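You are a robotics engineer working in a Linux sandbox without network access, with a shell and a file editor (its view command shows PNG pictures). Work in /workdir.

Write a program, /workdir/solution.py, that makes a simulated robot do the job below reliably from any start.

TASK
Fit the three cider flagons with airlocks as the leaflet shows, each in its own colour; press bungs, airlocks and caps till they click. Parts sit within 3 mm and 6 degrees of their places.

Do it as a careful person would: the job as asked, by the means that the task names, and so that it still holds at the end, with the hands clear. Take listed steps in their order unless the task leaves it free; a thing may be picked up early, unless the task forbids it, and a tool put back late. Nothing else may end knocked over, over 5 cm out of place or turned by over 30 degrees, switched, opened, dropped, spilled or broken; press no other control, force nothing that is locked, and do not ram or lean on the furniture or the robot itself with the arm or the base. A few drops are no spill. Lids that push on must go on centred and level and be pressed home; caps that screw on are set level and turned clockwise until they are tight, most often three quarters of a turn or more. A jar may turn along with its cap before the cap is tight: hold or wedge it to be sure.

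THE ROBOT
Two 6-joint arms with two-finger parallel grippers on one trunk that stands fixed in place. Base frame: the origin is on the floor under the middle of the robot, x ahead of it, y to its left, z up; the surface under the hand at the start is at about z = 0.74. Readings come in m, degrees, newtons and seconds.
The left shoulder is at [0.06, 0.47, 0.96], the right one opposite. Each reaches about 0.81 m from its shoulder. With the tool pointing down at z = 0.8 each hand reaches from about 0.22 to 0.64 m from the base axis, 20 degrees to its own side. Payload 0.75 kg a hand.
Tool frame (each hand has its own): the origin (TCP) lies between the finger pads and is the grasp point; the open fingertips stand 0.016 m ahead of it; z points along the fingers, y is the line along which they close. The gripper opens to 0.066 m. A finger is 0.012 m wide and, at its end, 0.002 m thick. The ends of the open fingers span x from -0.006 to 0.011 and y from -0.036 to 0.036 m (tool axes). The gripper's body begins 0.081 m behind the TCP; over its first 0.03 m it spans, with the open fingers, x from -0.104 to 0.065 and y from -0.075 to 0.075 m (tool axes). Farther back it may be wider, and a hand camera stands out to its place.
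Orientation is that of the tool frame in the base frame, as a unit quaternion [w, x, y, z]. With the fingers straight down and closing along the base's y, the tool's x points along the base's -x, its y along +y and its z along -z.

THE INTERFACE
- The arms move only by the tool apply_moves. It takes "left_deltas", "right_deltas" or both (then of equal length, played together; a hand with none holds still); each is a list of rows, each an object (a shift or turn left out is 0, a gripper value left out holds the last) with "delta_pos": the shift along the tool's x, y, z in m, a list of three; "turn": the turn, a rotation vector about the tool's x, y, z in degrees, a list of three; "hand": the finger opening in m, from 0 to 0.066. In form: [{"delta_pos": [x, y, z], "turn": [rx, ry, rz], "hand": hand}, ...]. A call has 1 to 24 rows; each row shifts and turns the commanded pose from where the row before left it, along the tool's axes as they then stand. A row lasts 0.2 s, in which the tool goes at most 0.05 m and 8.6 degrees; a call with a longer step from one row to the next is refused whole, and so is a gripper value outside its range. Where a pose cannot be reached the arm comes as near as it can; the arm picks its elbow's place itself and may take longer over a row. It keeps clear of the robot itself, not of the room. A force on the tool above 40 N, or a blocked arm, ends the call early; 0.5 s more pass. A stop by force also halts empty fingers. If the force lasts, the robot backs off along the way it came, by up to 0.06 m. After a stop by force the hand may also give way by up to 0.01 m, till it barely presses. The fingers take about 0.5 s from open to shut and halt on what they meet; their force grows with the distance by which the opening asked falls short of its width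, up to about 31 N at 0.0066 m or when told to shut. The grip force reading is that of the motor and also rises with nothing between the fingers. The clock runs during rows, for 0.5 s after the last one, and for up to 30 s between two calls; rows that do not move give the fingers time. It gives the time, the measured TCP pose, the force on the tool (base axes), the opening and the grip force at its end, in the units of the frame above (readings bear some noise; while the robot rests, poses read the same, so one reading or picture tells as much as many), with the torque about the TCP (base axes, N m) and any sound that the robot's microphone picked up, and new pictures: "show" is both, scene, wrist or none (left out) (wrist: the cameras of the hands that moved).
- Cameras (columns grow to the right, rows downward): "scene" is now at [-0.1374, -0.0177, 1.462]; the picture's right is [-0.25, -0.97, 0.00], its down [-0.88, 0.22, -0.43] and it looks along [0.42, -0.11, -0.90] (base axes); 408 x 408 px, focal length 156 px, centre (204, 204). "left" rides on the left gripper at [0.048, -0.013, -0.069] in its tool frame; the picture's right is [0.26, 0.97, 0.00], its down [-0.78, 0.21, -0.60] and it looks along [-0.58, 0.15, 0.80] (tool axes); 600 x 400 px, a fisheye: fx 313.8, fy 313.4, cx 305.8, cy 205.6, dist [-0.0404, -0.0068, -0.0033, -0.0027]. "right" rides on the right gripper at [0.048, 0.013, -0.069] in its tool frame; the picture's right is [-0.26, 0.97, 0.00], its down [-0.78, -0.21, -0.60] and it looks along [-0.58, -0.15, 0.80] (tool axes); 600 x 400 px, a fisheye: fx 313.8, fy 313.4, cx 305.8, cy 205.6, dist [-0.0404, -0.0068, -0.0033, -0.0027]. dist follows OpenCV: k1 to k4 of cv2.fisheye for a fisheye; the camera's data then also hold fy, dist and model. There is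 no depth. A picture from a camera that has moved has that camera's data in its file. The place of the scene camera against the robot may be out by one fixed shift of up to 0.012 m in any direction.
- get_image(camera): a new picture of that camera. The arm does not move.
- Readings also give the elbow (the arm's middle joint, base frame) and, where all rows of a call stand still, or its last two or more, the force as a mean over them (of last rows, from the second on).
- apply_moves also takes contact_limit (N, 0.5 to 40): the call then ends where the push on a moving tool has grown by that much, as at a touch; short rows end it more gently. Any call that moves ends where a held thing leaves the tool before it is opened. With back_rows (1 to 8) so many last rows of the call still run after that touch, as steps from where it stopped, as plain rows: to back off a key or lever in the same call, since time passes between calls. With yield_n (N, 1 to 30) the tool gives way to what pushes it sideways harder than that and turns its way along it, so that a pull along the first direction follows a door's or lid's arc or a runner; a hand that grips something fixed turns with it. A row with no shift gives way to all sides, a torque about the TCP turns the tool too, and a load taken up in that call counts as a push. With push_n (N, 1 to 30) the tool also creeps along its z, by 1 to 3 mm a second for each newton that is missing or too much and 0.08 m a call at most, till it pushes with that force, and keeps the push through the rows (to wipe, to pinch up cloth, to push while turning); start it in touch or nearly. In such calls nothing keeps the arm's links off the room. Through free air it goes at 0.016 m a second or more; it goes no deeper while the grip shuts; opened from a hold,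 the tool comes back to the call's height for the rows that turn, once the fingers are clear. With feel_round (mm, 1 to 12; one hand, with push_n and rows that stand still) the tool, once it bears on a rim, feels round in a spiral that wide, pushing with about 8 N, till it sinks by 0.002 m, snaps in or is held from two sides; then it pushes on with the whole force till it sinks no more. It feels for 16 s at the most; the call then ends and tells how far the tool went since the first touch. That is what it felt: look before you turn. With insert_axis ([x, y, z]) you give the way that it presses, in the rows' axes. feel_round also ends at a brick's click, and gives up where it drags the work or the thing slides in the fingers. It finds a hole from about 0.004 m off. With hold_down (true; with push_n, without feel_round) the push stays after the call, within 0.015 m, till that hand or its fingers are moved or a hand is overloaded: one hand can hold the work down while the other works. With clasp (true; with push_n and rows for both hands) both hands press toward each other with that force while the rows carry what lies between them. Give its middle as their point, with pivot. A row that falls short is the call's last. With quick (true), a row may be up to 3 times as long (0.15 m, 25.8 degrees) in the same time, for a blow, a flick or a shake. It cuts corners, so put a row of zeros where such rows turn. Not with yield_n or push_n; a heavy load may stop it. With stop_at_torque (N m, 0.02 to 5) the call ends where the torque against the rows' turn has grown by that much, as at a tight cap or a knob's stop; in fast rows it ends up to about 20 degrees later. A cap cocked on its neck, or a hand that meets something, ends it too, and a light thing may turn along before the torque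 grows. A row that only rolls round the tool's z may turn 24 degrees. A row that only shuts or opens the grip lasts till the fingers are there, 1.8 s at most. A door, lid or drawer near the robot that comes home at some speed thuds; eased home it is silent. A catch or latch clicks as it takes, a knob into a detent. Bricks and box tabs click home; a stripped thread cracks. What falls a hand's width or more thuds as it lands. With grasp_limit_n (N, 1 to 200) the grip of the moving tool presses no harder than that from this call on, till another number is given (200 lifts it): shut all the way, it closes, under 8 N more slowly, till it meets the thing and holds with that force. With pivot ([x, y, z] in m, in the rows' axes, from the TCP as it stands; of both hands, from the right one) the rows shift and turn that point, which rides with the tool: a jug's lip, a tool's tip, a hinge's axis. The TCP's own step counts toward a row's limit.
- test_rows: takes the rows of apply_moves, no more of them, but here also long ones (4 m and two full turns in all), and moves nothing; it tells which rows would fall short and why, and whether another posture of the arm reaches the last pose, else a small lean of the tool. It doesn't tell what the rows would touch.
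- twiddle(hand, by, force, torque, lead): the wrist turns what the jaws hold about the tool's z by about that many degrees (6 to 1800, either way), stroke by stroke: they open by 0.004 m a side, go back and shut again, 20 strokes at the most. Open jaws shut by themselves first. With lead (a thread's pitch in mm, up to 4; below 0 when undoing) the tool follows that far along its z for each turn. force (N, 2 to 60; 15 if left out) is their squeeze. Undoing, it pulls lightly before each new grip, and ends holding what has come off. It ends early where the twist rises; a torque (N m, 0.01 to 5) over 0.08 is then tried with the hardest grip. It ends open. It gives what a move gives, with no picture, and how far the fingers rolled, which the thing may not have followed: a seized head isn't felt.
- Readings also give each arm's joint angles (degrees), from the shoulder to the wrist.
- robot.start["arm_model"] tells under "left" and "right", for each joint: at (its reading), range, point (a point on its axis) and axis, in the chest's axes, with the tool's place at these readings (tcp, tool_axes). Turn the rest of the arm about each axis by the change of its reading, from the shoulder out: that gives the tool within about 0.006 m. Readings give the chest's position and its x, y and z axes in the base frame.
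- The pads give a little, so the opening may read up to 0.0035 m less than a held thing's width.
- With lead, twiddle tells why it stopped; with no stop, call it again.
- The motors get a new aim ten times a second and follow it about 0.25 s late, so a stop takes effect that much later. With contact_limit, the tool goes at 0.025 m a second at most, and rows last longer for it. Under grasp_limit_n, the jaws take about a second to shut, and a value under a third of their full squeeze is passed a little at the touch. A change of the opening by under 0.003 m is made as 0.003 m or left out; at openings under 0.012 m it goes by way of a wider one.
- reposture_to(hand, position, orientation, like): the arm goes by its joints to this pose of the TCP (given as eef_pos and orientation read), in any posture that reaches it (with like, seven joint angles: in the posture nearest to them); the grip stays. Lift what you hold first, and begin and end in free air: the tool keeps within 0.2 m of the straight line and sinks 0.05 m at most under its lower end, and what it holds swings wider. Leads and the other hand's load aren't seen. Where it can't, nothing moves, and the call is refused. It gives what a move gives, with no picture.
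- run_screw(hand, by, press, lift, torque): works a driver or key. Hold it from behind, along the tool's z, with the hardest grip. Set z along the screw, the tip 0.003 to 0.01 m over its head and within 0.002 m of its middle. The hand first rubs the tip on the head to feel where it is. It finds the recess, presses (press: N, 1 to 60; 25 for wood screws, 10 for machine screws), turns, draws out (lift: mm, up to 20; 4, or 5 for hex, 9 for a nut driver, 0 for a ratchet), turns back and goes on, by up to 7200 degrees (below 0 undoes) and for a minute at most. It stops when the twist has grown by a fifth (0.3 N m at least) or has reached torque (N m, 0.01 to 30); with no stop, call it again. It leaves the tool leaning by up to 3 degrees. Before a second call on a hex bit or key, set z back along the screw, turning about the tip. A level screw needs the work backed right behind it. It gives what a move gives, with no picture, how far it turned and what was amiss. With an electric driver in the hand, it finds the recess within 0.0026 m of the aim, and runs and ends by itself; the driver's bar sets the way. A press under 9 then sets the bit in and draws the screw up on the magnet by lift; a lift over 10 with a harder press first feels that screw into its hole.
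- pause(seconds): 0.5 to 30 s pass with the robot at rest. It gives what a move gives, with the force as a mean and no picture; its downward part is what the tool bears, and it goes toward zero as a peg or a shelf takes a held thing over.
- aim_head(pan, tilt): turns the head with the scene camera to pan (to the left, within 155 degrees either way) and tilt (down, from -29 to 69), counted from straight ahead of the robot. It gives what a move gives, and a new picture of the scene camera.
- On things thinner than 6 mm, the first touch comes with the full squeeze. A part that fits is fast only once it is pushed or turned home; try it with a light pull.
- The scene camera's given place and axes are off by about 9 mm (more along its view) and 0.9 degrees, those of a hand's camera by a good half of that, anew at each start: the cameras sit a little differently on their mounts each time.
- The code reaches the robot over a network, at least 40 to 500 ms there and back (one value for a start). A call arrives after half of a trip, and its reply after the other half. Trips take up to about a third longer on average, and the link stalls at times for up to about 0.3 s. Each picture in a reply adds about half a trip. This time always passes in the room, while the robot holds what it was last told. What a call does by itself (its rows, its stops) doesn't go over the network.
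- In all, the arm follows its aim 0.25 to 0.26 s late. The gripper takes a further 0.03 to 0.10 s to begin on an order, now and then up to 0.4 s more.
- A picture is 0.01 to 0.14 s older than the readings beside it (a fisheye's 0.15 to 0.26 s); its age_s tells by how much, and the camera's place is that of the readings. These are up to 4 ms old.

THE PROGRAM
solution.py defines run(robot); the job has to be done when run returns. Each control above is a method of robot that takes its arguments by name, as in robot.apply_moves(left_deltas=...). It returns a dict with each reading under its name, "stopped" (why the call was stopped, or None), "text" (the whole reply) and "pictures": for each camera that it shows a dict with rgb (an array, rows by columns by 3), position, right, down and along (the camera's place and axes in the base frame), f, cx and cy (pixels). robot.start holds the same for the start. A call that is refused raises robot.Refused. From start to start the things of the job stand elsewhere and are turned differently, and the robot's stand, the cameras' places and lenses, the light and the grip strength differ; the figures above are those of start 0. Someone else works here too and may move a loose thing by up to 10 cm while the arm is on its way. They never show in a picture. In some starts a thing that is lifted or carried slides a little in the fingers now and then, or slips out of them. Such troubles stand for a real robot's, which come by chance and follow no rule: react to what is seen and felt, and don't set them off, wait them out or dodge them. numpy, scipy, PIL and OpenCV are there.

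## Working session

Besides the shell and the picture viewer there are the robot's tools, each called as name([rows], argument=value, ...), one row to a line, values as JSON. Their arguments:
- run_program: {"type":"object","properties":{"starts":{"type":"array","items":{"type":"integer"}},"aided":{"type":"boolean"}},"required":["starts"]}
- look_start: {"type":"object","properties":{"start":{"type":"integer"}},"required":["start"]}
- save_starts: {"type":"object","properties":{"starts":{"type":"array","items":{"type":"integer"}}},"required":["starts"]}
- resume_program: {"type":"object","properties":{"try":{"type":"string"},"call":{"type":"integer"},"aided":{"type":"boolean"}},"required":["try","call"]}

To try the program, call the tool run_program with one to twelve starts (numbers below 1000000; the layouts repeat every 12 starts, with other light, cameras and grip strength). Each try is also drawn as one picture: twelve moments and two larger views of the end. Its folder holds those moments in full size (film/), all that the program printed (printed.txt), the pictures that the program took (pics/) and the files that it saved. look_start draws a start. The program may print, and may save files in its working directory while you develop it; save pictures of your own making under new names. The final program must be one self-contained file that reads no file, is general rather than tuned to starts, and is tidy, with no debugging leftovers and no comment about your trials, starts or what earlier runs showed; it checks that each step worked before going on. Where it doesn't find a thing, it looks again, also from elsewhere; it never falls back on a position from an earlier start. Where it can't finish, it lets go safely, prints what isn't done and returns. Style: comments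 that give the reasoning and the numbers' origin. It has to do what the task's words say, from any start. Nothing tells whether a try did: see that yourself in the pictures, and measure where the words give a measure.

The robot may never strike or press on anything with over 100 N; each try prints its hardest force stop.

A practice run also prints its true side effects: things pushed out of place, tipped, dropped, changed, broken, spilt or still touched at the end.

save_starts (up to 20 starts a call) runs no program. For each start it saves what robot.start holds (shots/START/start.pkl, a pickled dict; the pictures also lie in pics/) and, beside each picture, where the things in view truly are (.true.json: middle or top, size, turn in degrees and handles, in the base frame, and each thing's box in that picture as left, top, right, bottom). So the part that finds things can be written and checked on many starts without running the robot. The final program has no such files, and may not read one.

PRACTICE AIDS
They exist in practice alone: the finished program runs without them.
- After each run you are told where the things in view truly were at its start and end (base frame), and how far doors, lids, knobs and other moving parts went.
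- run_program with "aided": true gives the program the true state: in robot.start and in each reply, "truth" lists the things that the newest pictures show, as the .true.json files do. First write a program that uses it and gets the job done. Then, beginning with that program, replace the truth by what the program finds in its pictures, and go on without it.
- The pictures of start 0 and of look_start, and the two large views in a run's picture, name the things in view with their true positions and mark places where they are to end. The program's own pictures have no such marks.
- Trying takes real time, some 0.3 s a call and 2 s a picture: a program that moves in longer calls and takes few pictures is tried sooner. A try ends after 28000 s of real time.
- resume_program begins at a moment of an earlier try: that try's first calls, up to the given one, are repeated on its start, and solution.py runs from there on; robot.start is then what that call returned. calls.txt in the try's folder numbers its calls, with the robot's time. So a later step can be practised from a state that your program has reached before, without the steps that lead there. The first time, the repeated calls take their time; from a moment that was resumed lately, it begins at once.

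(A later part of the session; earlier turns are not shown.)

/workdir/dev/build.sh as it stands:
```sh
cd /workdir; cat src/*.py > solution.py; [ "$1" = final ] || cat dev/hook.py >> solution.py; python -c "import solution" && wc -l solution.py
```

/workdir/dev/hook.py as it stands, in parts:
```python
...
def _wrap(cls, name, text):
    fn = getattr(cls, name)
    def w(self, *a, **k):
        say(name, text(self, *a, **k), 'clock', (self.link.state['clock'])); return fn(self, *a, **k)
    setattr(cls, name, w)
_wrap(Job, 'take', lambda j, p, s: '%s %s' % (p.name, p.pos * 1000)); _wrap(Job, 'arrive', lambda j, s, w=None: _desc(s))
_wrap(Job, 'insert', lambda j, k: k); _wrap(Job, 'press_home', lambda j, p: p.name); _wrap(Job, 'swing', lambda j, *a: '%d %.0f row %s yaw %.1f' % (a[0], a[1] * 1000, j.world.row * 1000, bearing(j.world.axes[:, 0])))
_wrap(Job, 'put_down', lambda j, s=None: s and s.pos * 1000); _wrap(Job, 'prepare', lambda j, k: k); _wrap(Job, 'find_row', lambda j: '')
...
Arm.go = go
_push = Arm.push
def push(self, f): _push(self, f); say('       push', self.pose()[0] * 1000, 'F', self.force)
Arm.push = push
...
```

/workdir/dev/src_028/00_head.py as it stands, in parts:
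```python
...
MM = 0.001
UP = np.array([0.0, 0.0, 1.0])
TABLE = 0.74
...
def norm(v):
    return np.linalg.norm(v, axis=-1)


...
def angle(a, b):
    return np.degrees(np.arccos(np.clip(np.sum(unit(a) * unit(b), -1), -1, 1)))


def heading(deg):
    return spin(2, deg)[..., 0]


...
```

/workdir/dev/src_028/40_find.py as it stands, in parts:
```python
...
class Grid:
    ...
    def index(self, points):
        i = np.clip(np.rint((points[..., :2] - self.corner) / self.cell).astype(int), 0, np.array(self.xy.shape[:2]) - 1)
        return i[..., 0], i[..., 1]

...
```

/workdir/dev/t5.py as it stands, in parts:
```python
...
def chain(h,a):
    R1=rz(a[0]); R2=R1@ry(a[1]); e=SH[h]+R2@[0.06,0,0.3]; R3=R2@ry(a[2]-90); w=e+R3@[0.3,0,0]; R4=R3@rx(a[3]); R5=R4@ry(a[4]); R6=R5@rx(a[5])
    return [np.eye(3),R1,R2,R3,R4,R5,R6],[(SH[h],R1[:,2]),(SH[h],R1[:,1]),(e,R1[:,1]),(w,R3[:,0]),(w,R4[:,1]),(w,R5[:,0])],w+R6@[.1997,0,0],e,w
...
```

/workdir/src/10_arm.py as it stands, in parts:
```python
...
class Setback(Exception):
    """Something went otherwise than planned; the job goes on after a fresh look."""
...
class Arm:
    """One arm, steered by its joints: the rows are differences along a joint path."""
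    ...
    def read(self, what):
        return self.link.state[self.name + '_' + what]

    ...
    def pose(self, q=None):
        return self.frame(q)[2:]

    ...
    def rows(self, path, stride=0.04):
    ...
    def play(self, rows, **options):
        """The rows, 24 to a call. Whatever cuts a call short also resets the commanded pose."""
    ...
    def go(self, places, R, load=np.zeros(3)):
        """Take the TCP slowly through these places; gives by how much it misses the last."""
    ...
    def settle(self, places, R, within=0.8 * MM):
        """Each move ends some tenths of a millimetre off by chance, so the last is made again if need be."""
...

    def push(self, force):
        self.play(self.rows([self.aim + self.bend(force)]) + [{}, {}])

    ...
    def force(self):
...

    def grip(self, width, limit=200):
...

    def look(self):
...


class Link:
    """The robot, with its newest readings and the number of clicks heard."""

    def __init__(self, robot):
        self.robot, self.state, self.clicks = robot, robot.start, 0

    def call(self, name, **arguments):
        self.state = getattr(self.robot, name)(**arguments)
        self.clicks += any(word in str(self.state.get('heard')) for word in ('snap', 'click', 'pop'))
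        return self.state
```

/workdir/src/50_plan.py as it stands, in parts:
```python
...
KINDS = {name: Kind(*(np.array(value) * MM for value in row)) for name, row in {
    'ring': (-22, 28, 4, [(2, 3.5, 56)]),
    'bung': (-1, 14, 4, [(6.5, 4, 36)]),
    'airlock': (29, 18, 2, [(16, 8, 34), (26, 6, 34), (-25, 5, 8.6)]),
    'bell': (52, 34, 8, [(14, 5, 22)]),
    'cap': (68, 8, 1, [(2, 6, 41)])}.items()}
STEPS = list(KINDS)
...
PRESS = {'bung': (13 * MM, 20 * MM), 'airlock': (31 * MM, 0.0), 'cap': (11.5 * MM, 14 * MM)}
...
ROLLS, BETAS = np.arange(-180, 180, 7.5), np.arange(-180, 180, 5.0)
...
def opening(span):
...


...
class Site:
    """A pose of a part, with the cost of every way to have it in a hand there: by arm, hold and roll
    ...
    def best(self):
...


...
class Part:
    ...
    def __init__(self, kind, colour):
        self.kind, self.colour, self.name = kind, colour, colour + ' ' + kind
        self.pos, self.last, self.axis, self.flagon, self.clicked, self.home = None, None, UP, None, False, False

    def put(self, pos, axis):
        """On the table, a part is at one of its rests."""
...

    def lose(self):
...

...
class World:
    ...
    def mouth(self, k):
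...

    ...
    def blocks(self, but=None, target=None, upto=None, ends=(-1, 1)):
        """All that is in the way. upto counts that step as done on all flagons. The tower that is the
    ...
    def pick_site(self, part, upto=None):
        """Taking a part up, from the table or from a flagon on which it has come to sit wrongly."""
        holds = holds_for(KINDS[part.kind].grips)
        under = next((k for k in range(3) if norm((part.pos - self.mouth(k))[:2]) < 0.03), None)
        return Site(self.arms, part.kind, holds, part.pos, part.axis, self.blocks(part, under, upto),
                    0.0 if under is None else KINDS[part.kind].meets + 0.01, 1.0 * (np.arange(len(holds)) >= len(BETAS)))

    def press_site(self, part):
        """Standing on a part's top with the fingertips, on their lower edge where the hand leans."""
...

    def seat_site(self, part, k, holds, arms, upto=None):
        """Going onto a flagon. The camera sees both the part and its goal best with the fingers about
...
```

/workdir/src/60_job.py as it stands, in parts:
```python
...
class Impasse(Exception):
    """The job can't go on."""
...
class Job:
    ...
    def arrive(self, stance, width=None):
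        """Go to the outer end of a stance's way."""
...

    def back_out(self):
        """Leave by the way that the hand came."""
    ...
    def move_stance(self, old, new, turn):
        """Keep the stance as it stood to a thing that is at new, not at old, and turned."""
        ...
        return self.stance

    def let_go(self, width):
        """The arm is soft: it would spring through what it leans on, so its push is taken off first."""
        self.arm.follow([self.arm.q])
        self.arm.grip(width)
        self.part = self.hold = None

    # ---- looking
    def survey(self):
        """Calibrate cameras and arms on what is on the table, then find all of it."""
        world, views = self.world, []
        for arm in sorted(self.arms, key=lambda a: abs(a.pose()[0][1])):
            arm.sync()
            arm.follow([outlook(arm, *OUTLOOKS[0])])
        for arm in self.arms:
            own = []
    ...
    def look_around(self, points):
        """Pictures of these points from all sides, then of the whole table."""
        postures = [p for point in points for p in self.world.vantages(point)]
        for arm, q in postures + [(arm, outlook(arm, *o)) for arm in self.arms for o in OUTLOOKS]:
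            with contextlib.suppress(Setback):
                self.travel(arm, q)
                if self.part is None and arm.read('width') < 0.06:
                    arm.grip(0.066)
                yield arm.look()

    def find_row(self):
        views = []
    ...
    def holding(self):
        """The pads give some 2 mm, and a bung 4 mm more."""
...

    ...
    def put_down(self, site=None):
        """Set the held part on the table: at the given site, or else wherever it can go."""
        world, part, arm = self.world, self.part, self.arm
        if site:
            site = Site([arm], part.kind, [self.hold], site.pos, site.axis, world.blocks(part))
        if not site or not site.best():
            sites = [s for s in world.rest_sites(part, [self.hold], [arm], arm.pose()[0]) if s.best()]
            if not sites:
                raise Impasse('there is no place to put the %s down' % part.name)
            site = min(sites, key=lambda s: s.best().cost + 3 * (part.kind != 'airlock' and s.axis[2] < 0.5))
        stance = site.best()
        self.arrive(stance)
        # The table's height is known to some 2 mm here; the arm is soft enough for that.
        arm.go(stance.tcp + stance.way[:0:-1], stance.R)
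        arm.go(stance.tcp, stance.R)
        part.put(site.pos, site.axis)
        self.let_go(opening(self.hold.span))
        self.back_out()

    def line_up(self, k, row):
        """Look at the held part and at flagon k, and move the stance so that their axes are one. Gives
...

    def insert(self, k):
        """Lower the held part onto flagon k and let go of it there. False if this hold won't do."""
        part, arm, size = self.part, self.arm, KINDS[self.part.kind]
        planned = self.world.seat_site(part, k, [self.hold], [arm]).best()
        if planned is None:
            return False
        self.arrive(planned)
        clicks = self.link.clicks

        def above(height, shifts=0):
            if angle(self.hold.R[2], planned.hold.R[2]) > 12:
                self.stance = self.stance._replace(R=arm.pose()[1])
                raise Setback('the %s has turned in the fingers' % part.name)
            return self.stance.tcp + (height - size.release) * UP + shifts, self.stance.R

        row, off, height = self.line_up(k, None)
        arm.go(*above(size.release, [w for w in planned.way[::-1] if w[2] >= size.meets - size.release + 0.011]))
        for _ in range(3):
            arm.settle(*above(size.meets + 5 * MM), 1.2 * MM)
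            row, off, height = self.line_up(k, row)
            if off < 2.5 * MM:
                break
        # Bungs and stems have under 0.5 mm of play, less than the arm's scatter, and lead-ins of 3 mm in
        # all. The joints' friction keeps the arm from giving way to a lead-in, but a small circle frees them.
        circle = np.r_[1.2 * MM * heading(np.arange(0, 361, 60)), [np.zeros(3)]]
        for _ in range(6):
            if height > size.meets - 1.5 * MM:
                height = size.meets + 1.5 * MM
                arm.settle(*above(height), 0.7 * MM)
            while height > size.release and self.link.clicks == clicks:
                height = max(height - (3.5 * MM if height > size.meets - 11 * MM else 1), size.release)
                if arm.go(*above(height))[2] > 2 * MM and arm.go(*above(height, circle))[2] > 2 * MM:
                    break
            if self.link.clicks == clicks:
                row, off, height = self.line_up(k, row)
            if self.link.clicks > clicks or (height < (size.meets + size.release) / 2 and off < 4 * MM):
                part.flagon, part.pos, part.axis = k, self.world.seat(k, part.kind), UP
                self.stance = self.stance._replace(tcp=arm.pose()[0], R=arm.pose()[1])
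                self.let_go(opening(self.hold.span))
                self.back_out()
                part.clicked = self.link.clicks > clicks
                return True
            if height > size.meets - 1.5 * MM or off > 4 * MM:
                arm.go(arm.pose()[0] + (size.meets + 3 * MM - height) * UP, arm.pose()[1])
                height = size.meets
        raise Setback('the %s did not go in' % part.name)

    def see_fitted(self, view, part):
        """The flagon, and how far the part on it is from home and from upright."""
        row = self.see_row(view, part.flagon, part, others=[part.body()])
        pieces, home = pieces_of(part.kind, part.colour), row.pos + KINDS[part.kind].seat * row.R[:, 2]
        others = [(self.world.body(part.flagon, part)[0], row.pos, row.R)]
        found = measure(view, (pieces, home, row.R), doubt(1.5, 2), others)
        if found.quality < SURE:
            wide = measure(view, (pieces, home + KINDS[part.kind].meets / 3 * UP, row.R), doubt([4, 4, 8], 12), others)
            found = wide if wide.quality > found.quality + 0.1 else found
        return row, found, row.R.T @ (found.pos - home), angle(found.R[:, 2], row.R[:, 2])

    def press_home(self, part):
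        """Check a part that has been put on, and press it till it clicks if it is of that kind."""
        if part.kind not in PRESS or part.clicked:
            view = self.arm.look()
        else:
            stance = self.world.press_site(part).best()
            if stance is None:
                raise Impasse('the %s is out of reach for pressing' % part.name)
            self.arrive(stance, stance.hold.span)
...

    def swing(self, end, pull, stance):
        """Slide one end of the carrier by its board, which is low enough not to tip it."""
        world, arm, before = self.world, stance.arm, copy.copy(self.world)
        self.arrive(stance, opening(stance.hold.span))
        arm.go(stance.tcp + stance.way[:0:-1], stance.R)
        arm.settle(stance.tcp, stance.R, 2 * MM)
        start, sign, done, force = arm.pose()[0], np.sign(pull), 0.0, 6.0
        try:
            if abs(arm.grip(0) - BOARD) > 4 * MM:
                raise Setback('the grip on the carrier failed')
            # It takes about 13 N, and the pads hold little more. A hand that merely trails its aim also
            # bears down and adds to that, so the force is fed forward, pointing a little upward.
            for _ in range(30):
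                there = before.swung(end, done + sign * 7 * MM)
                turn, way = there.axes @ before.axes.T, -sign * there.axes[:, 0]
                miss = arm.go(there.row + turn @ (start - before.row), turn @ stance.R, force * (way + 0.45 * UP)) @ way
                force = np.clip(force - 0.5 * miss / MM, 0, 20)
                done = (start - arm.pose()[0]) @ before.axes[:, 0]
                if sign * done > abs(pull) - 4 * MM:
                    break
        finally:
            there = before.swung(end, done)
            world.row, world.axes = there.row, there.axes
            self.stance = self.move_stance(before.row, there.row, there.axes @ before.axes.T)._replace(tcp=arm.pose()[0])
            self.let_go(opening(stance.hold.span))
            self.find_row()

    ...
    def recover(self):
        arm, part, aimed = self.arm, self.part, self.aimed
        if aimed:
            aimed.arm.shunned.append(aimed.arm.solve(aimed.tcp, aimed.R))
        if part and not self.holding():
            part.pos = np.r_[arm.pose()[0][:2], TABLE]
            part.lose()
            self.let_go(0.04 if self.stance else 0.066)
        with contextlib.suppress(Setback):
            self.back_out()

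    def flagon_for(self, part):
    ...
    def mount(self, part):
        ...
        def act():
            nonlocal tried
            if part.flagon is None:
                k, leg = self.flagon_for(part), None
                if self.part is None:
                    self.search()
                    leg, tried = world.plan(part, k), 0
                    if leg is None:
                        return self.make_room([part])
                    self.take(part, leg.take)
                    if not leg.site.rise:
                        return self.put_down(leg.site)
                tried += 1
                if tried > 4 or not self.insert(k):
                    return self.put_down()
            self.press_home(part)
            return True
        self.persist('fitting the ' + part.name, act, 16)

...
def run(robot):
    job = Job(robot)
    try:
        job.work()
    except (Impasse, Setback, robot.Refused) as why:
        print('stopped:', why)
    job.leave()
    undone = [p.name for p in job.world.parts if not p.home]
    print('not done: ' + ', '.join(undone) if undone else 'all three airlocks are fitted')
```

```bash
cd /workdir; grep -h "see_fitted [a-z]* ring" runs/029*/log.txt runs/022*/log.txt| cut -c1-120; grep -h "see_fitted [a-z]* \(bung\|airl\|cap\)" runs/029*/log.txt runs/022*/log.txt| sed 's/.*see_fitted//; s/est-true.*//' | awk '{$1="";print}' | sort | awk 'NR%3==0'; cat src/40_find.py
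```

```text
101      v27 see_fitted green ring q 0.68 n 107 moved [-0.3 -0.2 -1. ] 4.3° est-true [4.1 3.3 0.1] ttilt 0
163      v40 see_fitted purple ring q 0.78 n 119 moved [-1.  -0.5 -0.6] 0.8° est-true [4.1 3.  0.6] ttilt 0
194      v47 see_fitted red ring q 0.66 n 102 moved [-1.1  0.3  0.1] 1.0° est-true [3.1 4.3 1.5] ttilt 0
194      v47 see_fitted red ring q 0.67 n 105 moved [-1.1  0.3 -9.2] 0.6° est-true [3.  4.2 1.5] ttilt 0
233      v40 see_fitted green ring q 0.70 n 80 moved [ 0.2 -0.6 -1. ] 2.6° est-true [6.6 1.6 2.4] ttilt 0
264      v47 see_fitted purple ring q 0.74 n 81 moved [ 0.4 -0.4 -0.5] 1.5° est-true [ 3.6 -2.8  3.6] ttilt 0
300      v54 see_fitted red ring q 0.62 n 95 moved [-0.4  1.1 -1.4] 4.6° est-true [7.5 1.4 1.6] ttilt 0
300      v54 see_fitted red ring q 0.62 n 95 moved [-0.4  1.1 -9.9] 0.8° est-true [7.5 1.4 2.5] ttilt 0
217      v38 see_fitted green ring q 0.85 n 101 moved [-1.9  0.6  0.8] 0.3° est-true [ 5.6 -1.4  2.4] ttilt 0
280      v48 see_fitted purple ring q 0.74 n 116 moved [-1.1  0.5 -0.8] 4.7° est-true [ 4.  -3.5  3.2] ttilt 0
316      v55 see_fitted red ring q 0.65 n 98 moved [-0.8 -0.2 -0.7] 2.9° est-true [ 5.9 -1.4  2.6] ttilt 0
316      v55 see_fitted red ring q 0.63 n 94 moved [-0.8 -0.2 -9.6] 2.1° est-true [ 5.8 -1.5  3. ] ttilt 0
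215      v41 see_fitted green ring q 0.84 n 127 moved [ 0.5  1.2 -1. ] 2.4° est-true [1.6 2.  2. ] ttilt 0
246      v48 see_fitted purple ring q 0.84 n 106 moved [ 0.5 -1.3 -0.5] 0.7° est-true [2.5 1.7 2.7] ttilt 0
279      v55 see_fitted red ring q 0.68 n 106 moved [-0.7 -0.2 -1. ] 3.2° est-true [1.5 1.7 2.2] ttilt 0
279      v55 see_fitted red ring q 0.67 n 102 moved [ -0.5  -0.5 -10.7] 1.9° est-true [1.7 1.3 1.8] ttilt 0
80      v24 see_fitted green ring q 0.90 n 120 moved [-1.2 -0.2 -0.8] 0.5° est-true [-0.8 -1.1  3. ] ttilt 0
114      v31 see_fitted purple ring q 0.76 n 118 moved [-1.2 -0.1 -0.1] 0.8° est-true [-0.9 -2.2  4.3] ttilt 0
147      v38 see_fitted red ring q 0.69 n 111 moved [-0.3 -0.2 -0.3] 0.4° est-true [-0.7 -1.1  3.6] ttilt 0
78      v24 see_fitted green ring q 0.85 n 56 moved [-0.9  0.6  0. ] 1.1° est-true [ 4.6 -0.5  1.8] ttilt 0
134      v34 see_fitted purple ring q 0.76 n 117 moved [-0.8 -1.2 -1. ] 3.5° est-true [ 6.  -1.1 -0.1] ttilt 0
167      v41 see_fitted red ring q 0.70 n 109 moved [ 0.   0.4 -0.7] 1.6° est-true [ 4.9 -1.   0.8] ttilt 0
 airlock q 0.62 n 256 moved [ 0.4 0.2 -4.7] 0.8°
 airlock q 0.63 n 261 moved [-0.9 1.1 1.1] 0.1°
 airlock q 0.64 n 288 moved [-0.2 0.1 -4.6] 0.7°
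 airlock q 0.66 n 270 moved [-0.4 -0.1 -4.8] 0.1°
 airlock q 0.67 n 274 moved [-0.2 -0.1 1. ] 0.1°
 airlock q 0.71 n 290 moved [-0. -0.1 0.8] 0.4°
 airlock q 0.75 n 309 moved [-0.4 -0.3 0.9] 0.4°
 airlock q 0.76 n 298 moved [0. 0.1 0.8] 0.4°
 airlock q 0.77 n 296 moved [0. 0.1 1. ] 0.6°
 airlock q 0.78 n 260 moved [-0.9 0.4 1.4] 0.6°
 airlock q 0.78 n 300 moved [-0.2 -0.1 0.6] 0.5°
 airlock q 0.81 n 299 moved [-0. -0. 0.8] 0.7°
 bung q 0.64 n 92 moved [-0.3 -0.3 -3.3] 1.3°
 bung q 0.66 n 92 moved [ 0.5 -0.1 -4.9] 1.0°
 bung q 0.68 n 95 moved [-0. 0.1 0.1] 0.8°
 bung q 0.69 n 99 moved [ 0.4 0.6 -0.3] 2.0°
 bung q 0.71 n 101 moved [0.3 0.1 0.3] 0.9°
 bung q 0.72 n 104 moved [ 0.9 -0.6 -0.4] 0.9°
 bung q 0.74 n 86 moved [0.1 0. 0.9] 1.2°
 bung q 0.75 n 110 moved [ 0.9 0.4 -0.1] 0.6°
 cap q 0.78 n 139 moved [ 0.9 0.3 -0.2] 0.3°
 cap q 0.81 n 132 moved [0.7 0.3 1.5] 1.2°
 cap q 0.82 n 138 moved [ 0.4 -0.1 0. ] 0.3°
 cap q 0.84 n 143 moved [-0.1 0.3 0.8] 0.4°
 cap q 0.86 n 151 moved [0.8 0.5 0. ] 0.4°
 cap q 0.91 n 143 moved [ 0.5 -0. 1.7] 0.4°
 cap q 0.94 n 148 moved [0.6 0.4 0.7] 0.1°


# ---------------------------------------------------------------- finding things
# The tilts of its axis (degrees from upright) at which a part can rest; the first is the usual one.
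RESTS = {'ring': (0, 90), 'bung': (0, 180, 90, 60), 'airlock': (90, 180), 'bell': (0, 180, 90), 'cap': (0, 180, 90)}
Sighting = namedtuple('Sighting', 'kind colour pos axis score view')


def corners_of(kind):
    return np.concatenate([p.solid.corners for p in pieces_of(kind, None)])


def underside(kind, axis):
    """How far a part reaches below its middle."""
    return (corners_of(kind) @ [norm(axis[:2]), -axis[2]]).max()


def whiteness(view):
    """How much brighter than the table round it each colourless pixel is, from 0 to 1."""
    light = cv2.resize(view.light, None, fx=0.25, fy=0.25, interpolation=cv2.INTER_AREA)
    grey = np.float32((cv2.resize(view.tint, light.shape[::-1]) < 0.3) & (light > 0.5 * np.median(light[:35])))
    size = int(np.clip(0.1 * view.f[0] / 4 / (view.eye[2] - TABLE), 15, 61)) | 1
    filler = cv2.GaussianBlur(light * grey, (0, 0), size / 3) / (cv2.GaussianBlur(grey, (0, 0), size / 3) + 1e-6)
    table = cv2.medianBlur(np.uint8(255 * np.where(grey > 0, light, filler)), size)
    table = cv2.resize(np.float32(table) / 255, view.light.shape[::-1])
    return ramp(view.light / (table + 0.02), 1.05, 1.17) * ramp(view.tint, 0.3, 0.2)


class Patch:
    """The piece of a picture round one blob, against which guesses at what it is are scored."""

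    def __init__(self, view, colour, blob, share, others):
        self.view, self.colour, self.others = view, colour, others
        rows, columns = np.nonzero(blob)
        self.middle = np.array([columns.mean(), rows.mean()])
        half = 0.05 * view.f[0] / norm(view.on_level(self.middle, TABLE + 0.015) - view.eye)
        uv = self.middle + np.stack(np.meshgrid(*[np.linspace(-half, half, 44)] * 2), -1)
        near = cv2.dilate(np.uint8(blob), np.ones((5, 5)))
        shade = view.sample(share * near * np.minimum(view.light / np.percentile(view.light[blob], 75), 1), uv)
        rays = view.rays(uv).reshape(-1, 3)
        ends = view.on_level(uv, TABLE + 0.03).reshape(-1, 3)
        free = view.shows(ends, 1)
        for body in others:
            free &= view.depths(*body, rays).min(0) > norm(ends - view.eye)
        self.uv, self.rays, self.shade = uv.reshape(-1, 2)[free], rays[free], shade.ravel()[free]

    def drawn(self, pieces, pos, R):
        """The body's shade by light from above, with its hollows dark; NaN behind clear plastic."""
        solid, eye, rays = pieces[0].solid, (self.view.eye - pos) @ R, self.rays @ R
        far, face = solid.cast(eye, rays)
        hit = np.isfinite(far)
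        out, up = solid.normals[face].T
        rise = out * (unit((eye + rays * np.where(hit, far, 0)[:, None])[:, :2]) @ R[2, :2]) + up * R[2, 2]
        hollow = (out < -0.5) | ((up < -0.5) & (solid.corners[face, 1] > 5 * MM))
        shade = hit * np.where(hollow, 0.45, 0.7 + 0.3 * rise)
        for piece in pieces[1:]:
            shade[piece.solid.cast(eye, rays)[0] < far] = np.nan
        return shade

    def likeness(self, shade):
        return np.nansum(np.minimum(shade, self.shade)) / (np.nansum(np.maximum(shade, self.shade)) + 1e-6)

    def guess(self, kind, axis):
        """The part at rest with this axis, shifted till it covers the blob."""
        pieces, R, z = pieces_of(kind, self.colour), frame_of(axis), TABLE + underside(kind, axis)
        aim = self.middle
        for _ in range(2):
            shade = np.nan_to_num(self.drawn(pieces, self.view.on_level(aim, z), R))
            if shade.sum() > 0 and self.shade.sum() > 0:
                aim = aim + self.shade @ self.uv / self.shade.sum() - shade @ self.uv / shade.sum()
        pos = self.view.on_level(aim, z)
        return self.likeness(self.drawn(pieces, pos, R)), kind, pos, R

    def identify(self, kinds, any_rest, slack):
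        """The best reading of the blob. slack is how far out the camera's place may be, in mm."""
        best = Sighting(None, None, None, None, 0.0, self.view)
        for kind in kinds:
            for tilt in RESTS[kind][:None if any_rest else 1]:
                lying = tilt % 180 != 0
                guesses = [self.guess(kind, spin(2, yaw) @ spin(1, tilt) @ UP) for yaw in range(0, 360, 30 if lying else 360)]
                for like, _, pos, R in sorted(guesses, key=lambda g: -g[0])[:2]:
                    if like > 0.25:
                        pieces = pieces_of(kind, self.colour)
                        prior = doubt([10 + slack, 10 + slack, slack], [slack / 2, slack / 2, 15 if lying else 1])
                        reach = 2 + 0.005 * self.view.f[0] / norm(pos - self.view.eye)
                        found = fit(self.view, pieces, pos, R, prior, (reach, reach * 0.7, 3, 2), self.others)
                        score = self.likeness(self.drawn(pieces, found.pos, found.R)) * (0.5 + found.quality / 2)
                        if found.count > 15 and score > best.score:
                            best = Sighting(kind, self.colour, found.pos, found.R[:, 2], score, self.view)
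        return best


def scan(view, wanted, where, others=(), any_rest=False, slack=2.0):
    """Sightings of parts on the table. wanted maps each colour to the kinds that are looked for;
    where tells for a place on the table whether to look there."""
    found = []
    for colour, kinds in wanted.items():
        share = whiteness(view) if colour == 'white' else view.paint[colour]
        mask = cv2.morphologyEx(np.uint8(share > 0.5), cv2.MORPH_OPEN, np.ones((3, 3)))
        count, labels, boxes, middles = cv2.connectedComponentsWithStats(mask)
        for i in range(1, count):
            pos = view.on_level(middles[i], TABLE + 0.015)
            area = boxes[i, cv2.CC_STAT_AREA] * (norm(pos - view.eye) / view.f[0] / MM) ** 2
            if 150 < area < 3200 and norm(pos - view.eye) < 0.65 and view.inside(middles[i]) and where(pos):
                found.append(Patch(view, colour, labels == i, share, others).identify(kinds, any_rest, slack))
    return [s for s in found if s.score > 0.45]


def clusters(sightings):
    """Sightings grouped by what and where they are, the best borne out first."""
    groups = []
    for s in sorted(sightings, key=lambda s: -s.score):
        group = next((g for g in groups if g[0][:2] == s[:2] and norm(g[0].pos - s.pos) < 0.02), None)
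        groups.append([s]) if group is None else group.append(s)
    return sorted(groups, key=lambda g: -sum((s.score - 0.4) ** 2 for s in g))


class Bearings:
    """Self-calibration. The joints' zeros and the arms' stands are chosen so that all pictures agree
    on where each landmark is, and put it at its known height. Lengths of the residuals are in units
    of what is left unexplained: about 1 mm and 0.2 degrees across the view, 2 % along it."""
    SPREAD = np.r_[np.radians([1, 1, 1, 3, 3, 3]), [8 * MM] * 3, [0.005] * 3]

    def __init__(self, arms):
        self.arms, self.marks, self.seen = arms, {}, []

    def add(self, view, name, pos, z):
        self.marks.setdefault(name, np.r_[pos[:2], z])
        self.seen.append((view.arm, view.q, name, (pos - view.eye) @ view.axes))

    def solve(self, scales=(2,), anchor=0.01):
        names, arms = list(self.marks), self.arms
        marks = np.array([self.marks[n] for n in names])
        owner, index = (np.array(c) for c in zip(*[(arms.index(s[0]), names.index(s[2])) for s in self.seen]))
        joints, seen = np.array([s[1] for s in self.seen]), np.array([s[3] for s in self.seen])
        ray, far = unit(seen), norm(seen)[:, None]

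        def residuals(errors, marks):
            r = np.zeros(seen.shape)
            for k, arm in enumerate(arms):
                arm.error = errors[k]
                tcp, R = arm.pose(joints[owner == k])
                r[owner == k] = (np.einsum('ni,nij->nj', marks[index[owner == k]] - tcp, R) - arm.lens) @ arm.lens_axes
            along = ((r - seen) * ray).sum(1)[:, None] * ray
            return (r - seen - along) / (MM + 0.0035 * far) + along / (MM + 0.02 * far)

        errors, home = np.array([a.error for a in arms]), marks.copy()
        trust = np.r_[np.tile(self.SPREAD, 2), np.full(2 * len(names), anchor)] ** -2
        for scale in scales:
            r = residuals(errors, marks)
            J = np.zeros((len(r), 3, len(trust)))
            for i, e in enumerate(np.eye(12)):
                J[np.arange(len(r)), :, 12 * owner + i] = (residuals(errors + 1e-6 * e, marks) - r) / 1e-6
            for i, e in enumerate(np.eye(3)[:2]):
                J[np.arange(len(r)), :, 24 + 2 * index + i] = (residuals(errors, marks + 1e-6 * e) - r) / 1e-6
            J, w = J.reshape(r.size, -1), np.repeat(1 / (1 + (norm(r) / scale) ** 2), 3)
            state = np.r_[errors.ravel(), (marks - home)[:, :2].ravel()]
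            step = -np.linalg.solve(J.T @ (J * w[:, None]) + np.diag(trust), J.T @ (w * r.ravel()) + trust * state)
            errors = errors + step[:24].reshape(2, 12)
            marks[:, :2] += step[24:].reshape(-1, 2)
        self.marks = dict(zip(names, marks))
        return np.median(norm(residuals(errors, marks)))


class Grid:
    """Cells on the table, as far as the arms can reach."""

    def __init__(self, cell):
        self.cell, self.corner = cell, np.array([0.0, -1.05])
        self.xy = self.corner + np.stack(np.mgrid[0:1.1:cell, 0:2.1:cell], -1)

    def index(self, points):
        i = np.clip(np.rint((points[..., :2] - self.corner) / self.cell).astype(int), 0, np.array(self.xy.shape[:2]) - 1)
        return i[..., 0], i[..., 1]

    def gather(self, views, z, image):
        """The mean, over the views that show it, of each cell's value at height z in image(view)."""
        points = np.dstack([self.xy, np.full(self.xy.shape[:2], z)])
        total, count = 0.0, 0.0
        for view in views:
            uv = view.project(points)
            coarse = np.stack(np.meshgrid(*[np.arange(0.0, n, 4) for n in view.light.shape[::-1]]), -1)
            open_ = np.float32(view.shows(view.eye + 0.3 * view.rays(coarse), 1))
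            weight = (view.sample(open_, uv / 4) > 0.99) * view.inside(uv) * ramp(norm(points - view.eye), 0.7, 0.45)
            total, count = total + weight * view.sample(np.float32(image(view)), uv), count + weight
        return np.float32(total / (count + 0.3))

    def match(self, image, pattern, size, yaws):
        """The place and yaw at which pattern(x, y) fits the image best, and its score."""
        offsets = np.stack(np.mgrid[-size:size + 1e-6:self.cell, -size:size + 1e-6:self.cell], -1)
        best = (-np.inf,)
        for yaw in yaws:
            kernel = pattern(*np.moveaxis(offsets @ spin(2, yaw)[:2, :2], -1, 0)) * 1.0
            kernel = np.where(kernel > 0, kernel / kernel[kernel > 0].sum(), kernel / max(-kernel[kernel < 0].sum(), 1))
            score = cv2.filter2D(image, -1, np.float32(kernel), borderType=cv2.BORDER_CONSTANT)
            i = np.unravel_index(score.argmax(), score.shape)
            best = max(best, (float(score[i]), tuple(self.xy[i]), yaw))
        return np.array(best[1]), best[2], best[0]


def find_mouths(views, grid):
    """The middle mouth and the row's yaw: three dark discs in brown rims, a pitch apart."""
    def dark_in_brown(view):
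        level = np.log(view.light + 0.02)
        return cv2.GaussianBlur(view.paint['brown'], (0, 0), 3) * ramp(cv2.GaussianBlur(level, (0, 0), 10) - level, 0.1, 0.6)

    def pattern(x, y):
        r = np.hypot(x, np.abs(np.abs(y) - PITCH / 2) - PITCH / 2)
        return (r < 0.01) * 1.0 - ((r > 0.015) & (r < 0.022))
    return grid.match(grid.gather(views, MOUTH, dark_in_brown), pattern, 0.14, range(-90, 90, 3))


def find_stand(views, grid, carrier):
    """The wooden airlock stand, 0.19 by 0.06 m, with table round it."""
    wood = grid.gather(views, TABLE + 0.026, lambda v: v.paint['brown'])
    wood[carrier] = 0.3

    def pattern(x, y):
        out = np.maximum(np.abs(x) - 0.03, np.abs(y) - 0.095)
        return (out < 0) * 1.0 - ((out > 0.008) & (out < 0.03))
    return grid.match(wood, pattern, 0.14, range(-90, 90, 3))


def find_table(views, grid):
    """The bare table's cells, and the foot of the leaflet: a straight edge, 0.42 m long, behind
    which the ground looks warmer than the table without being wood."""
    def warmth(view):
        warm = (view.rgb[..., 0] - view.rgb[..., 2]) / (view.light + 0.05)
        return warm - np.median(warm[:150][(view.light[:150] > 0.2) & (view.tint[:150] < 0.25)])
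    paper = grid.gather(views, TABLE, lambda v: ramp(warmth(v), 0.03, 0.08) * ramp(v.tint, 0.3, 0.22))
    bare = grid.gather(views, TABLE, lambda v: ramp(warmth(v), 0.08, 0.03) * ramp(v.tint, 0.35, 0.28))

    def pattern(x, y):
        return np.sign(x) * ((np.abs(x) < 0.04) & (np.abs(y) < 0.21))
    return bare, grid.match(paper, pattern, 0.22, range(-40, 41, 2))


def read_stripes(views, mouths):
    """Each flagon's colour, from the stripe round its label, 0.07 m above the table."""
    normals, votes = heading(np.arange(0, 360, 10)), np.zeros((3, 3))
    for view, k, z in itertools.product(views, range(3), (0.066, 0.07, 0.074)):
        points = np.r_[mouths[k][:2], TABLE + z] + 0.044 * normals
        seen = view.shows(points) & ((unit(view.eye - points) * normals).sum(1) > 0.3)
        votes[k] += [view.sample(view.paint[c], view.project(points)[None])[0] @ seen for c in COLOURS]
    order = max(itertools.permutations(range(3)), key=lambda order: votes[range(3), order].sum())
    return [COLOURS[i] for i in order]
```

```bash
cd /workdir; cat > dev/ed.py <<'E'
def sub(f,a,b):
    f='/workdir/'+f; s=open(f).read(); assert s.count(a)==1,(f,a,s.count(a)); open(f,'w').write(s.replace(a,b))
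def between(f,a,b,new):
    f='/workdir/'+f; s=open(f).read(); assert s.count(a)==1,(a,s.count(a)); i=s.index(a); j=s.index(b,i) if b else len(s); open(f,'w').write(s[:i]+new+s[j:])
E
cd dev; python - <<'E'
from ed import *
between('src/10_arm.py','class Link:',None,'''class Link:
    """The robot, with its newest readings. caught counts the snaps heard while the hands were at
    work on each flagon, less the pops with which a joint comes apart again."""

    def __init__(self, robot):
        self.robot, self.state, self.flagon, self.caught = robot, robot.start, 0, [0, 0, 0]

    def call(self, name, **arguments):
        self.state = getattr(self.robot, name)(**arguments)
        heard = str(self.state.get('heard'))
        self.caught[self.flagon] += heard.count('snap') - heard.count('pop')
        return self.state
''')
sub('src/50_plan.py',"""    'bell': (52, 34, 8, [(14, 5, 22)]),
    'cap': (68, 8, 1, [(2, 6, 41)])}.items()}""","""    'bell': (52, 34, 10, [(16, 4, 22), (19, 3, 22)]),
    'cap': (68, 8, 4.5, [(2, 6, 41)])}.items()}""")
sub('src/50_plan.py',"""        self.pos, self.last, self.axis, self.flagon, self.clicked, self.home = None, None, UP, None, False, False
""","""        self.pos, self.last, self.axis, self.flagon, self.presses = None, None, UP, None, 0
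""")
sub('src/50_plan.py',"""        under = next((k for k in range(3) if norm((part.pos - self.mouth(k))[:2]) < 0.03), None)
        return Site(self.arms, part.kind, holds, part.pos, part.axis, self.blocks(part, under, upto),
                    0.0 if under is None else KINDS[part.kind].meets + 0.01, 1.0 * (np.arange(len(holds)) >= len(BETAS)))
""","""        rise = (KINDS[part.kind].meets + 0.01) * (part.pos[2] > TABLE + 0.08)
        return Site(self.arms, part.kind, holds, part.pos, part.axis, self.blocks(part, upto=upto), rise,
                    1.0 * (np.arange(len(holds)) >= len(BETAS)))
""")
between('src/60_job.py','    def let_go(self, width):','    # ---- looking','''    def let_go(self, width):
        """Fingers that can't open are caught in something, and would drag it along."""
        arm = self.arm
        for _ in range(3):
            if arm.grip(width) > width - 3 * MM:
                break
            arm.grip(0, 20)
            arm.go(arm.pose()[0] + 4 * MM * UP, arm.pose()[1])
        self.part = self.hold = None

''')
sub('src/10_arm.py','''    def push(self, force):
''','''    def ease(self):
        """Take the push off: the arm is soft, and would spring through what it leans on."""
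        self.follow([self.q])

    def push(self, force):
''')
sub('src/60_job.py','''        part.put(site.pos, site.axis)
        self.let_go(''','''        part.put(site.pos, site.axis)
        arm.ease()
        self.let_go(''')
sub('src/60_job.py','''._replace(tcp=arm.pose()[0])
            self.let_go(''','''._replace(tcp=arm.pose()[0])
            arm.ease()
            self.let_go(''')
between('src/60_job.py','    def insert(self, k):','    def see_fitted','''    def insert(self, k):
        """Lower the held part onto flagon k and let go of it there. False if this hold won't do."""
        part, arm, size = self.part, self.arm, KINDS[self.part.kind]
        planned = self.world.seat_site(part, k, [self.hold], [arm]).best()
        if planned is None:
            return False
        self.arrive(planned)
        self.link.flagon = k

        def above(height, shifts=0):
            if angle(self.hold.R[2], planned.hold.R[2]) > 12:
                self.stance = self.stance._replace(R=arm.pose()[1])
                raise Setback('the %s has turned in the fingers' % part.name)
            return self.stance.tcp + (height - size.release) * UP + shifts, self.stance.R

        def hover(height, within, row):
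            for _ in range(3):
                arm.settle(*above(height), min(within, 1.2 * MM))
                row, off, now = self.line_up(k, row)
                if off < within and now > height - 3 * MM:
                    break
            return row, off, now

        row = self.line_up(k, None)[0]
        arm.go(*above(size.release, [w for w in planned.way[::-1] if w[2] >= size.meets - size.release + 0.011]))
        row, off, height = hover(size.meets + 5 * MM, 2.5 * MM, row)
        # Bungs and stems have under 0.5 mm of play, less than the arm's scatter, and lead-ins of 3 mm in
        # all. The joints' friction keeps the arm from giving way to a lead-in, but a small circle frees them.
        # A cap gets none: some 3 N sideways on top of the tower lever the bung out of its click.
        circle = np.r_[1.2 * MM * heading(np.arange(0, 361, 60)), [np.zeros(3)]]
        for _ in range(6):
            if height > size.meets - 1.5 * MM:
                height = size.meets + 1.5 * MM
                arm.settle(*above(height), 0.7 * MM)
            while height > size.release:
                height = max(height - (3.5 * MM if height > size.meets - 11 * MM else 1), size.release)
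                if arm.go(*above(height))[2] > 2 * MM and (part.kind == 'cap' or arm.go(*above(height, circle))[2] > 2 * MM):
                    break
            row, off, height = self.line_up(k, row)
            if height < (size.meets + size.release) / 2 and off < 4 * MM:
                break
            if height > size.meets - 1.5 * MM or off > 4 * MM:
                arm.go(arm.pose()[0] + (size.meets + 3 * MM - height) * UP, arm.pose()[1])
                height = size.meets
        else:
            raise Setback('the %s did not go in' % part.name)
        # A bell has more play than it may end off its place, and lands up to 1 mm from where it is let go.
        if part.kind == 'bell' and (off > 0.8 * MM or height < size.release - 3 * MM):
            hover(size.release, 0.8 * MM, row)
        if part.kind in ('bung', 'airlock'):
            arm.ease()
        part.flagon, part.pos, part.axis, part.presses = k, self.world.seat(k, part.kind), UP, 0
        self.stance = self.stance._replace(tcp=arm.pose()[0], R=arm.pose()[1])
        self.let_go(opening(self.hold.span))
        self.back_out()
        return True

''')
between('src/60_job.py','    def press_home(self, part):','    def swing(','''    def check_fitted(self, part, aside, high, tilt):
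        """A part that is not within these limits (mm, mm, degrees) counts as loose again."""
        row, found, off, lean = self.see_fitted(self.arm.look(), part)
        if found.quality < 0.4:
            part.lose()
            raise Setback('the %s is not on its flagon' % part.name)
        if norm(off[:2]) > aside * MM or off[2] > high * MM or lean > tilt:
            part.flagon, part.pos, part.axis = None, found.pos, found.R[:, 2]
            raise Setback('the %s sits wrongly' % part.name)
        return row, off[2]

    def owed(self, k):
        """How many joints of this flagon's tower have yet to click."""
        return sum(p.flagon == k and p.kind in PRESS for p in self.world.parts) - self.link.caught[k]

    def press(self, part):
        """Press on a part till it and all under it have clicked, or as hard as the robot may."""
        k, stance = part.flagon, self.world.press_site(part).best()
        if stance is None:
            raise Impasse('the %s is out of reach for pressing' % part.name)
        arm, seat = stance.arm, self.world.seat(k, part.kind)
        self.arrive(stance, stance.hold.span)
        self.link.flagon = k
        # A first press straightens what has only begun to go on; what is still askew after it has jammed.
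        row, high = self.check_fitted(part, *((3, 4, 7) if part.presses else (5, 9, 15)))
        stance = self.move_stance(seat, row.pos + KINDS[part.kind].seat * row.R[:, 2], np.eye(3))
        arm.go(stance.tcp + stance.way[:0:-1], stance.R)
        arm.settle(stance.tcp + (max(high, 0) + 4 * MM) * UP, stance.R, 1.2 * MM)
        arm.go(stance.tcp - MM * UP, stance.R)
        easy = arm.aim
        part.presses += 1
        # Bungs click at about 20 N, caps at 8; the robot's own stop is at a reading of 40.
        for _ in range(16):
            if self.owed(k) > 0 and arm.force[2] < 31 and norm(arm.force) < 36:
                arm.push(-3.5 * UP)
        arm.play(arm.rows([easy], 0.01))
        self.back_out()

''')
sub('src/60_job.py','''            self.press_home(part)
            return True
''','''                if part.kind not in PRESS:
                    self.check_fitted(part, 2.4 if part.kind == 'bell' else 3.5, 5, 8)
            if part.kind in PRESS and self.owed(part.flagon) > 0 and part.presses < 4:
                self.press(part)
                if self.owed(part.flagon) > 0:
                    raise Setback('no click yet')
            return True
''')
sub('src/60_job.py','''    undone = [p.name for p in job.world.parts if not p.home]
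''','''    undone = [p.name for p in job.world.parts if p.flagon is None]
    undone += ['a click on the %s flagon' % job.world.colours[k] for k in range(3) if job.owed(k) > 0]
''')
sub('dev/hook.py',"_wrap(Job, 'press_home', lambda j, p: p.name)","_wrap(Job, 'press', lambda j, p: p.name)")
sub('dev/hook.py',"_push = Arm.push\n",'''_follow = Arm.follow
def follow(self, path, stride=0.04, load=np.zeros(3)):
    at, aim, slack, ad = self.q, self.aim, self.slack.copy(), self.adrift
    _follow(self, path, stride, load); f = __import__('sys')._getframe(1); who = []
    while f and len(who) < 6: who.append(f.f_code.co_name); f = f.f_back
    _D.setdefault('moves', []).append(dict(call=_N[0], arm=self.name, at=at, aim0=aim, path=np.array(path), aim=self.aim, q=self.q, slack=slack, adrift=ad or self.adrift, load=load, who=who))
Arm.follow = follow
_push = Arm.push
''')
E
cd ..; sh dev/build.sh
```

```text
1932 solution.py
```

```bash
cd /workdir/dev; python - <<'E'
from ed import *
sub('src/60_job.py','''        arm = self.arm
        for _ in range(3):
            if arm.grip(width) > width - 3 * MM:
                break
            arm.grip(0, 20)
            arm.go(arm.pose()[0] + 4 * MM * UP, arm.pose()[1])
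        self.part = self.hold = None
''','''        arm, self.part, self.hold = self.arm, None, None
        for _ in range(3):
            if arm.grip(width) > width - 3 * MM:
                break
            arm.grip(0, 20)
            arm.go(arm.pose()[0] + 4 * MM * UP, arm.pose()[1])
''')
sub('src/60_job.py','''        if part and not self.holding():
            part.pos = np.r_[arm.pose()[0][:2], TABLE]
            part.lose()
            self.let_go(0.04 if self.stance else 0.066)
        with contextlib.suppress(Setback):
            self.back_out()
''','''        with contextlib.suppress(Setback):
            if part and not self.holding():
                part.pos = np.r_[arm.pose()[0][:2], TABLE]
                part.lose()
                self.let_go(0.04 if self.stance else 0.066)
            self.back_out()
''')
sub('src/60_job.py','''                if part.kind not in PRESS:
                    self.check_fitted(part, 2.4 if part.kind == 'bell' else 3.5, 5, 8)
            if part.kind in PRESS and self.owed(part.flagon) > 0 and part.presses < 4:
''','''            if part.kind not in PRESS:
                self.check_fitted(part, 2.4 if part.kind == 'bell' else 3.5, 5, 8)
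            elif self.owed(part.flagon) > 0 and part.presses < 4:
''')
sub('src/60_job.py','''        row, found, off, lean = self.see_fitted(self.arm.look(), part)
        if found.quality < 0.4:
            part.lose()
''','''        for view in itertools.chain([self.arm.look()], itertools.islice(self.look_around([part.pos]), 4)):
            row, found, off, lean = self.see_fitted(view, part)
            if found.quality > 0.45:
                break
        else:
            part.lose()
''')
sub('src/60_job.py','''        stance = self.move_stance(seat, row.pos''','''        if self.stance is None:
            raise Setback('the %s is not to be made out from there' % part.name)
        stance = self.move_stance(seat, row.pos''')
E
cd ..; sh dev/build.sh
```

```text
1936 solution.py
```

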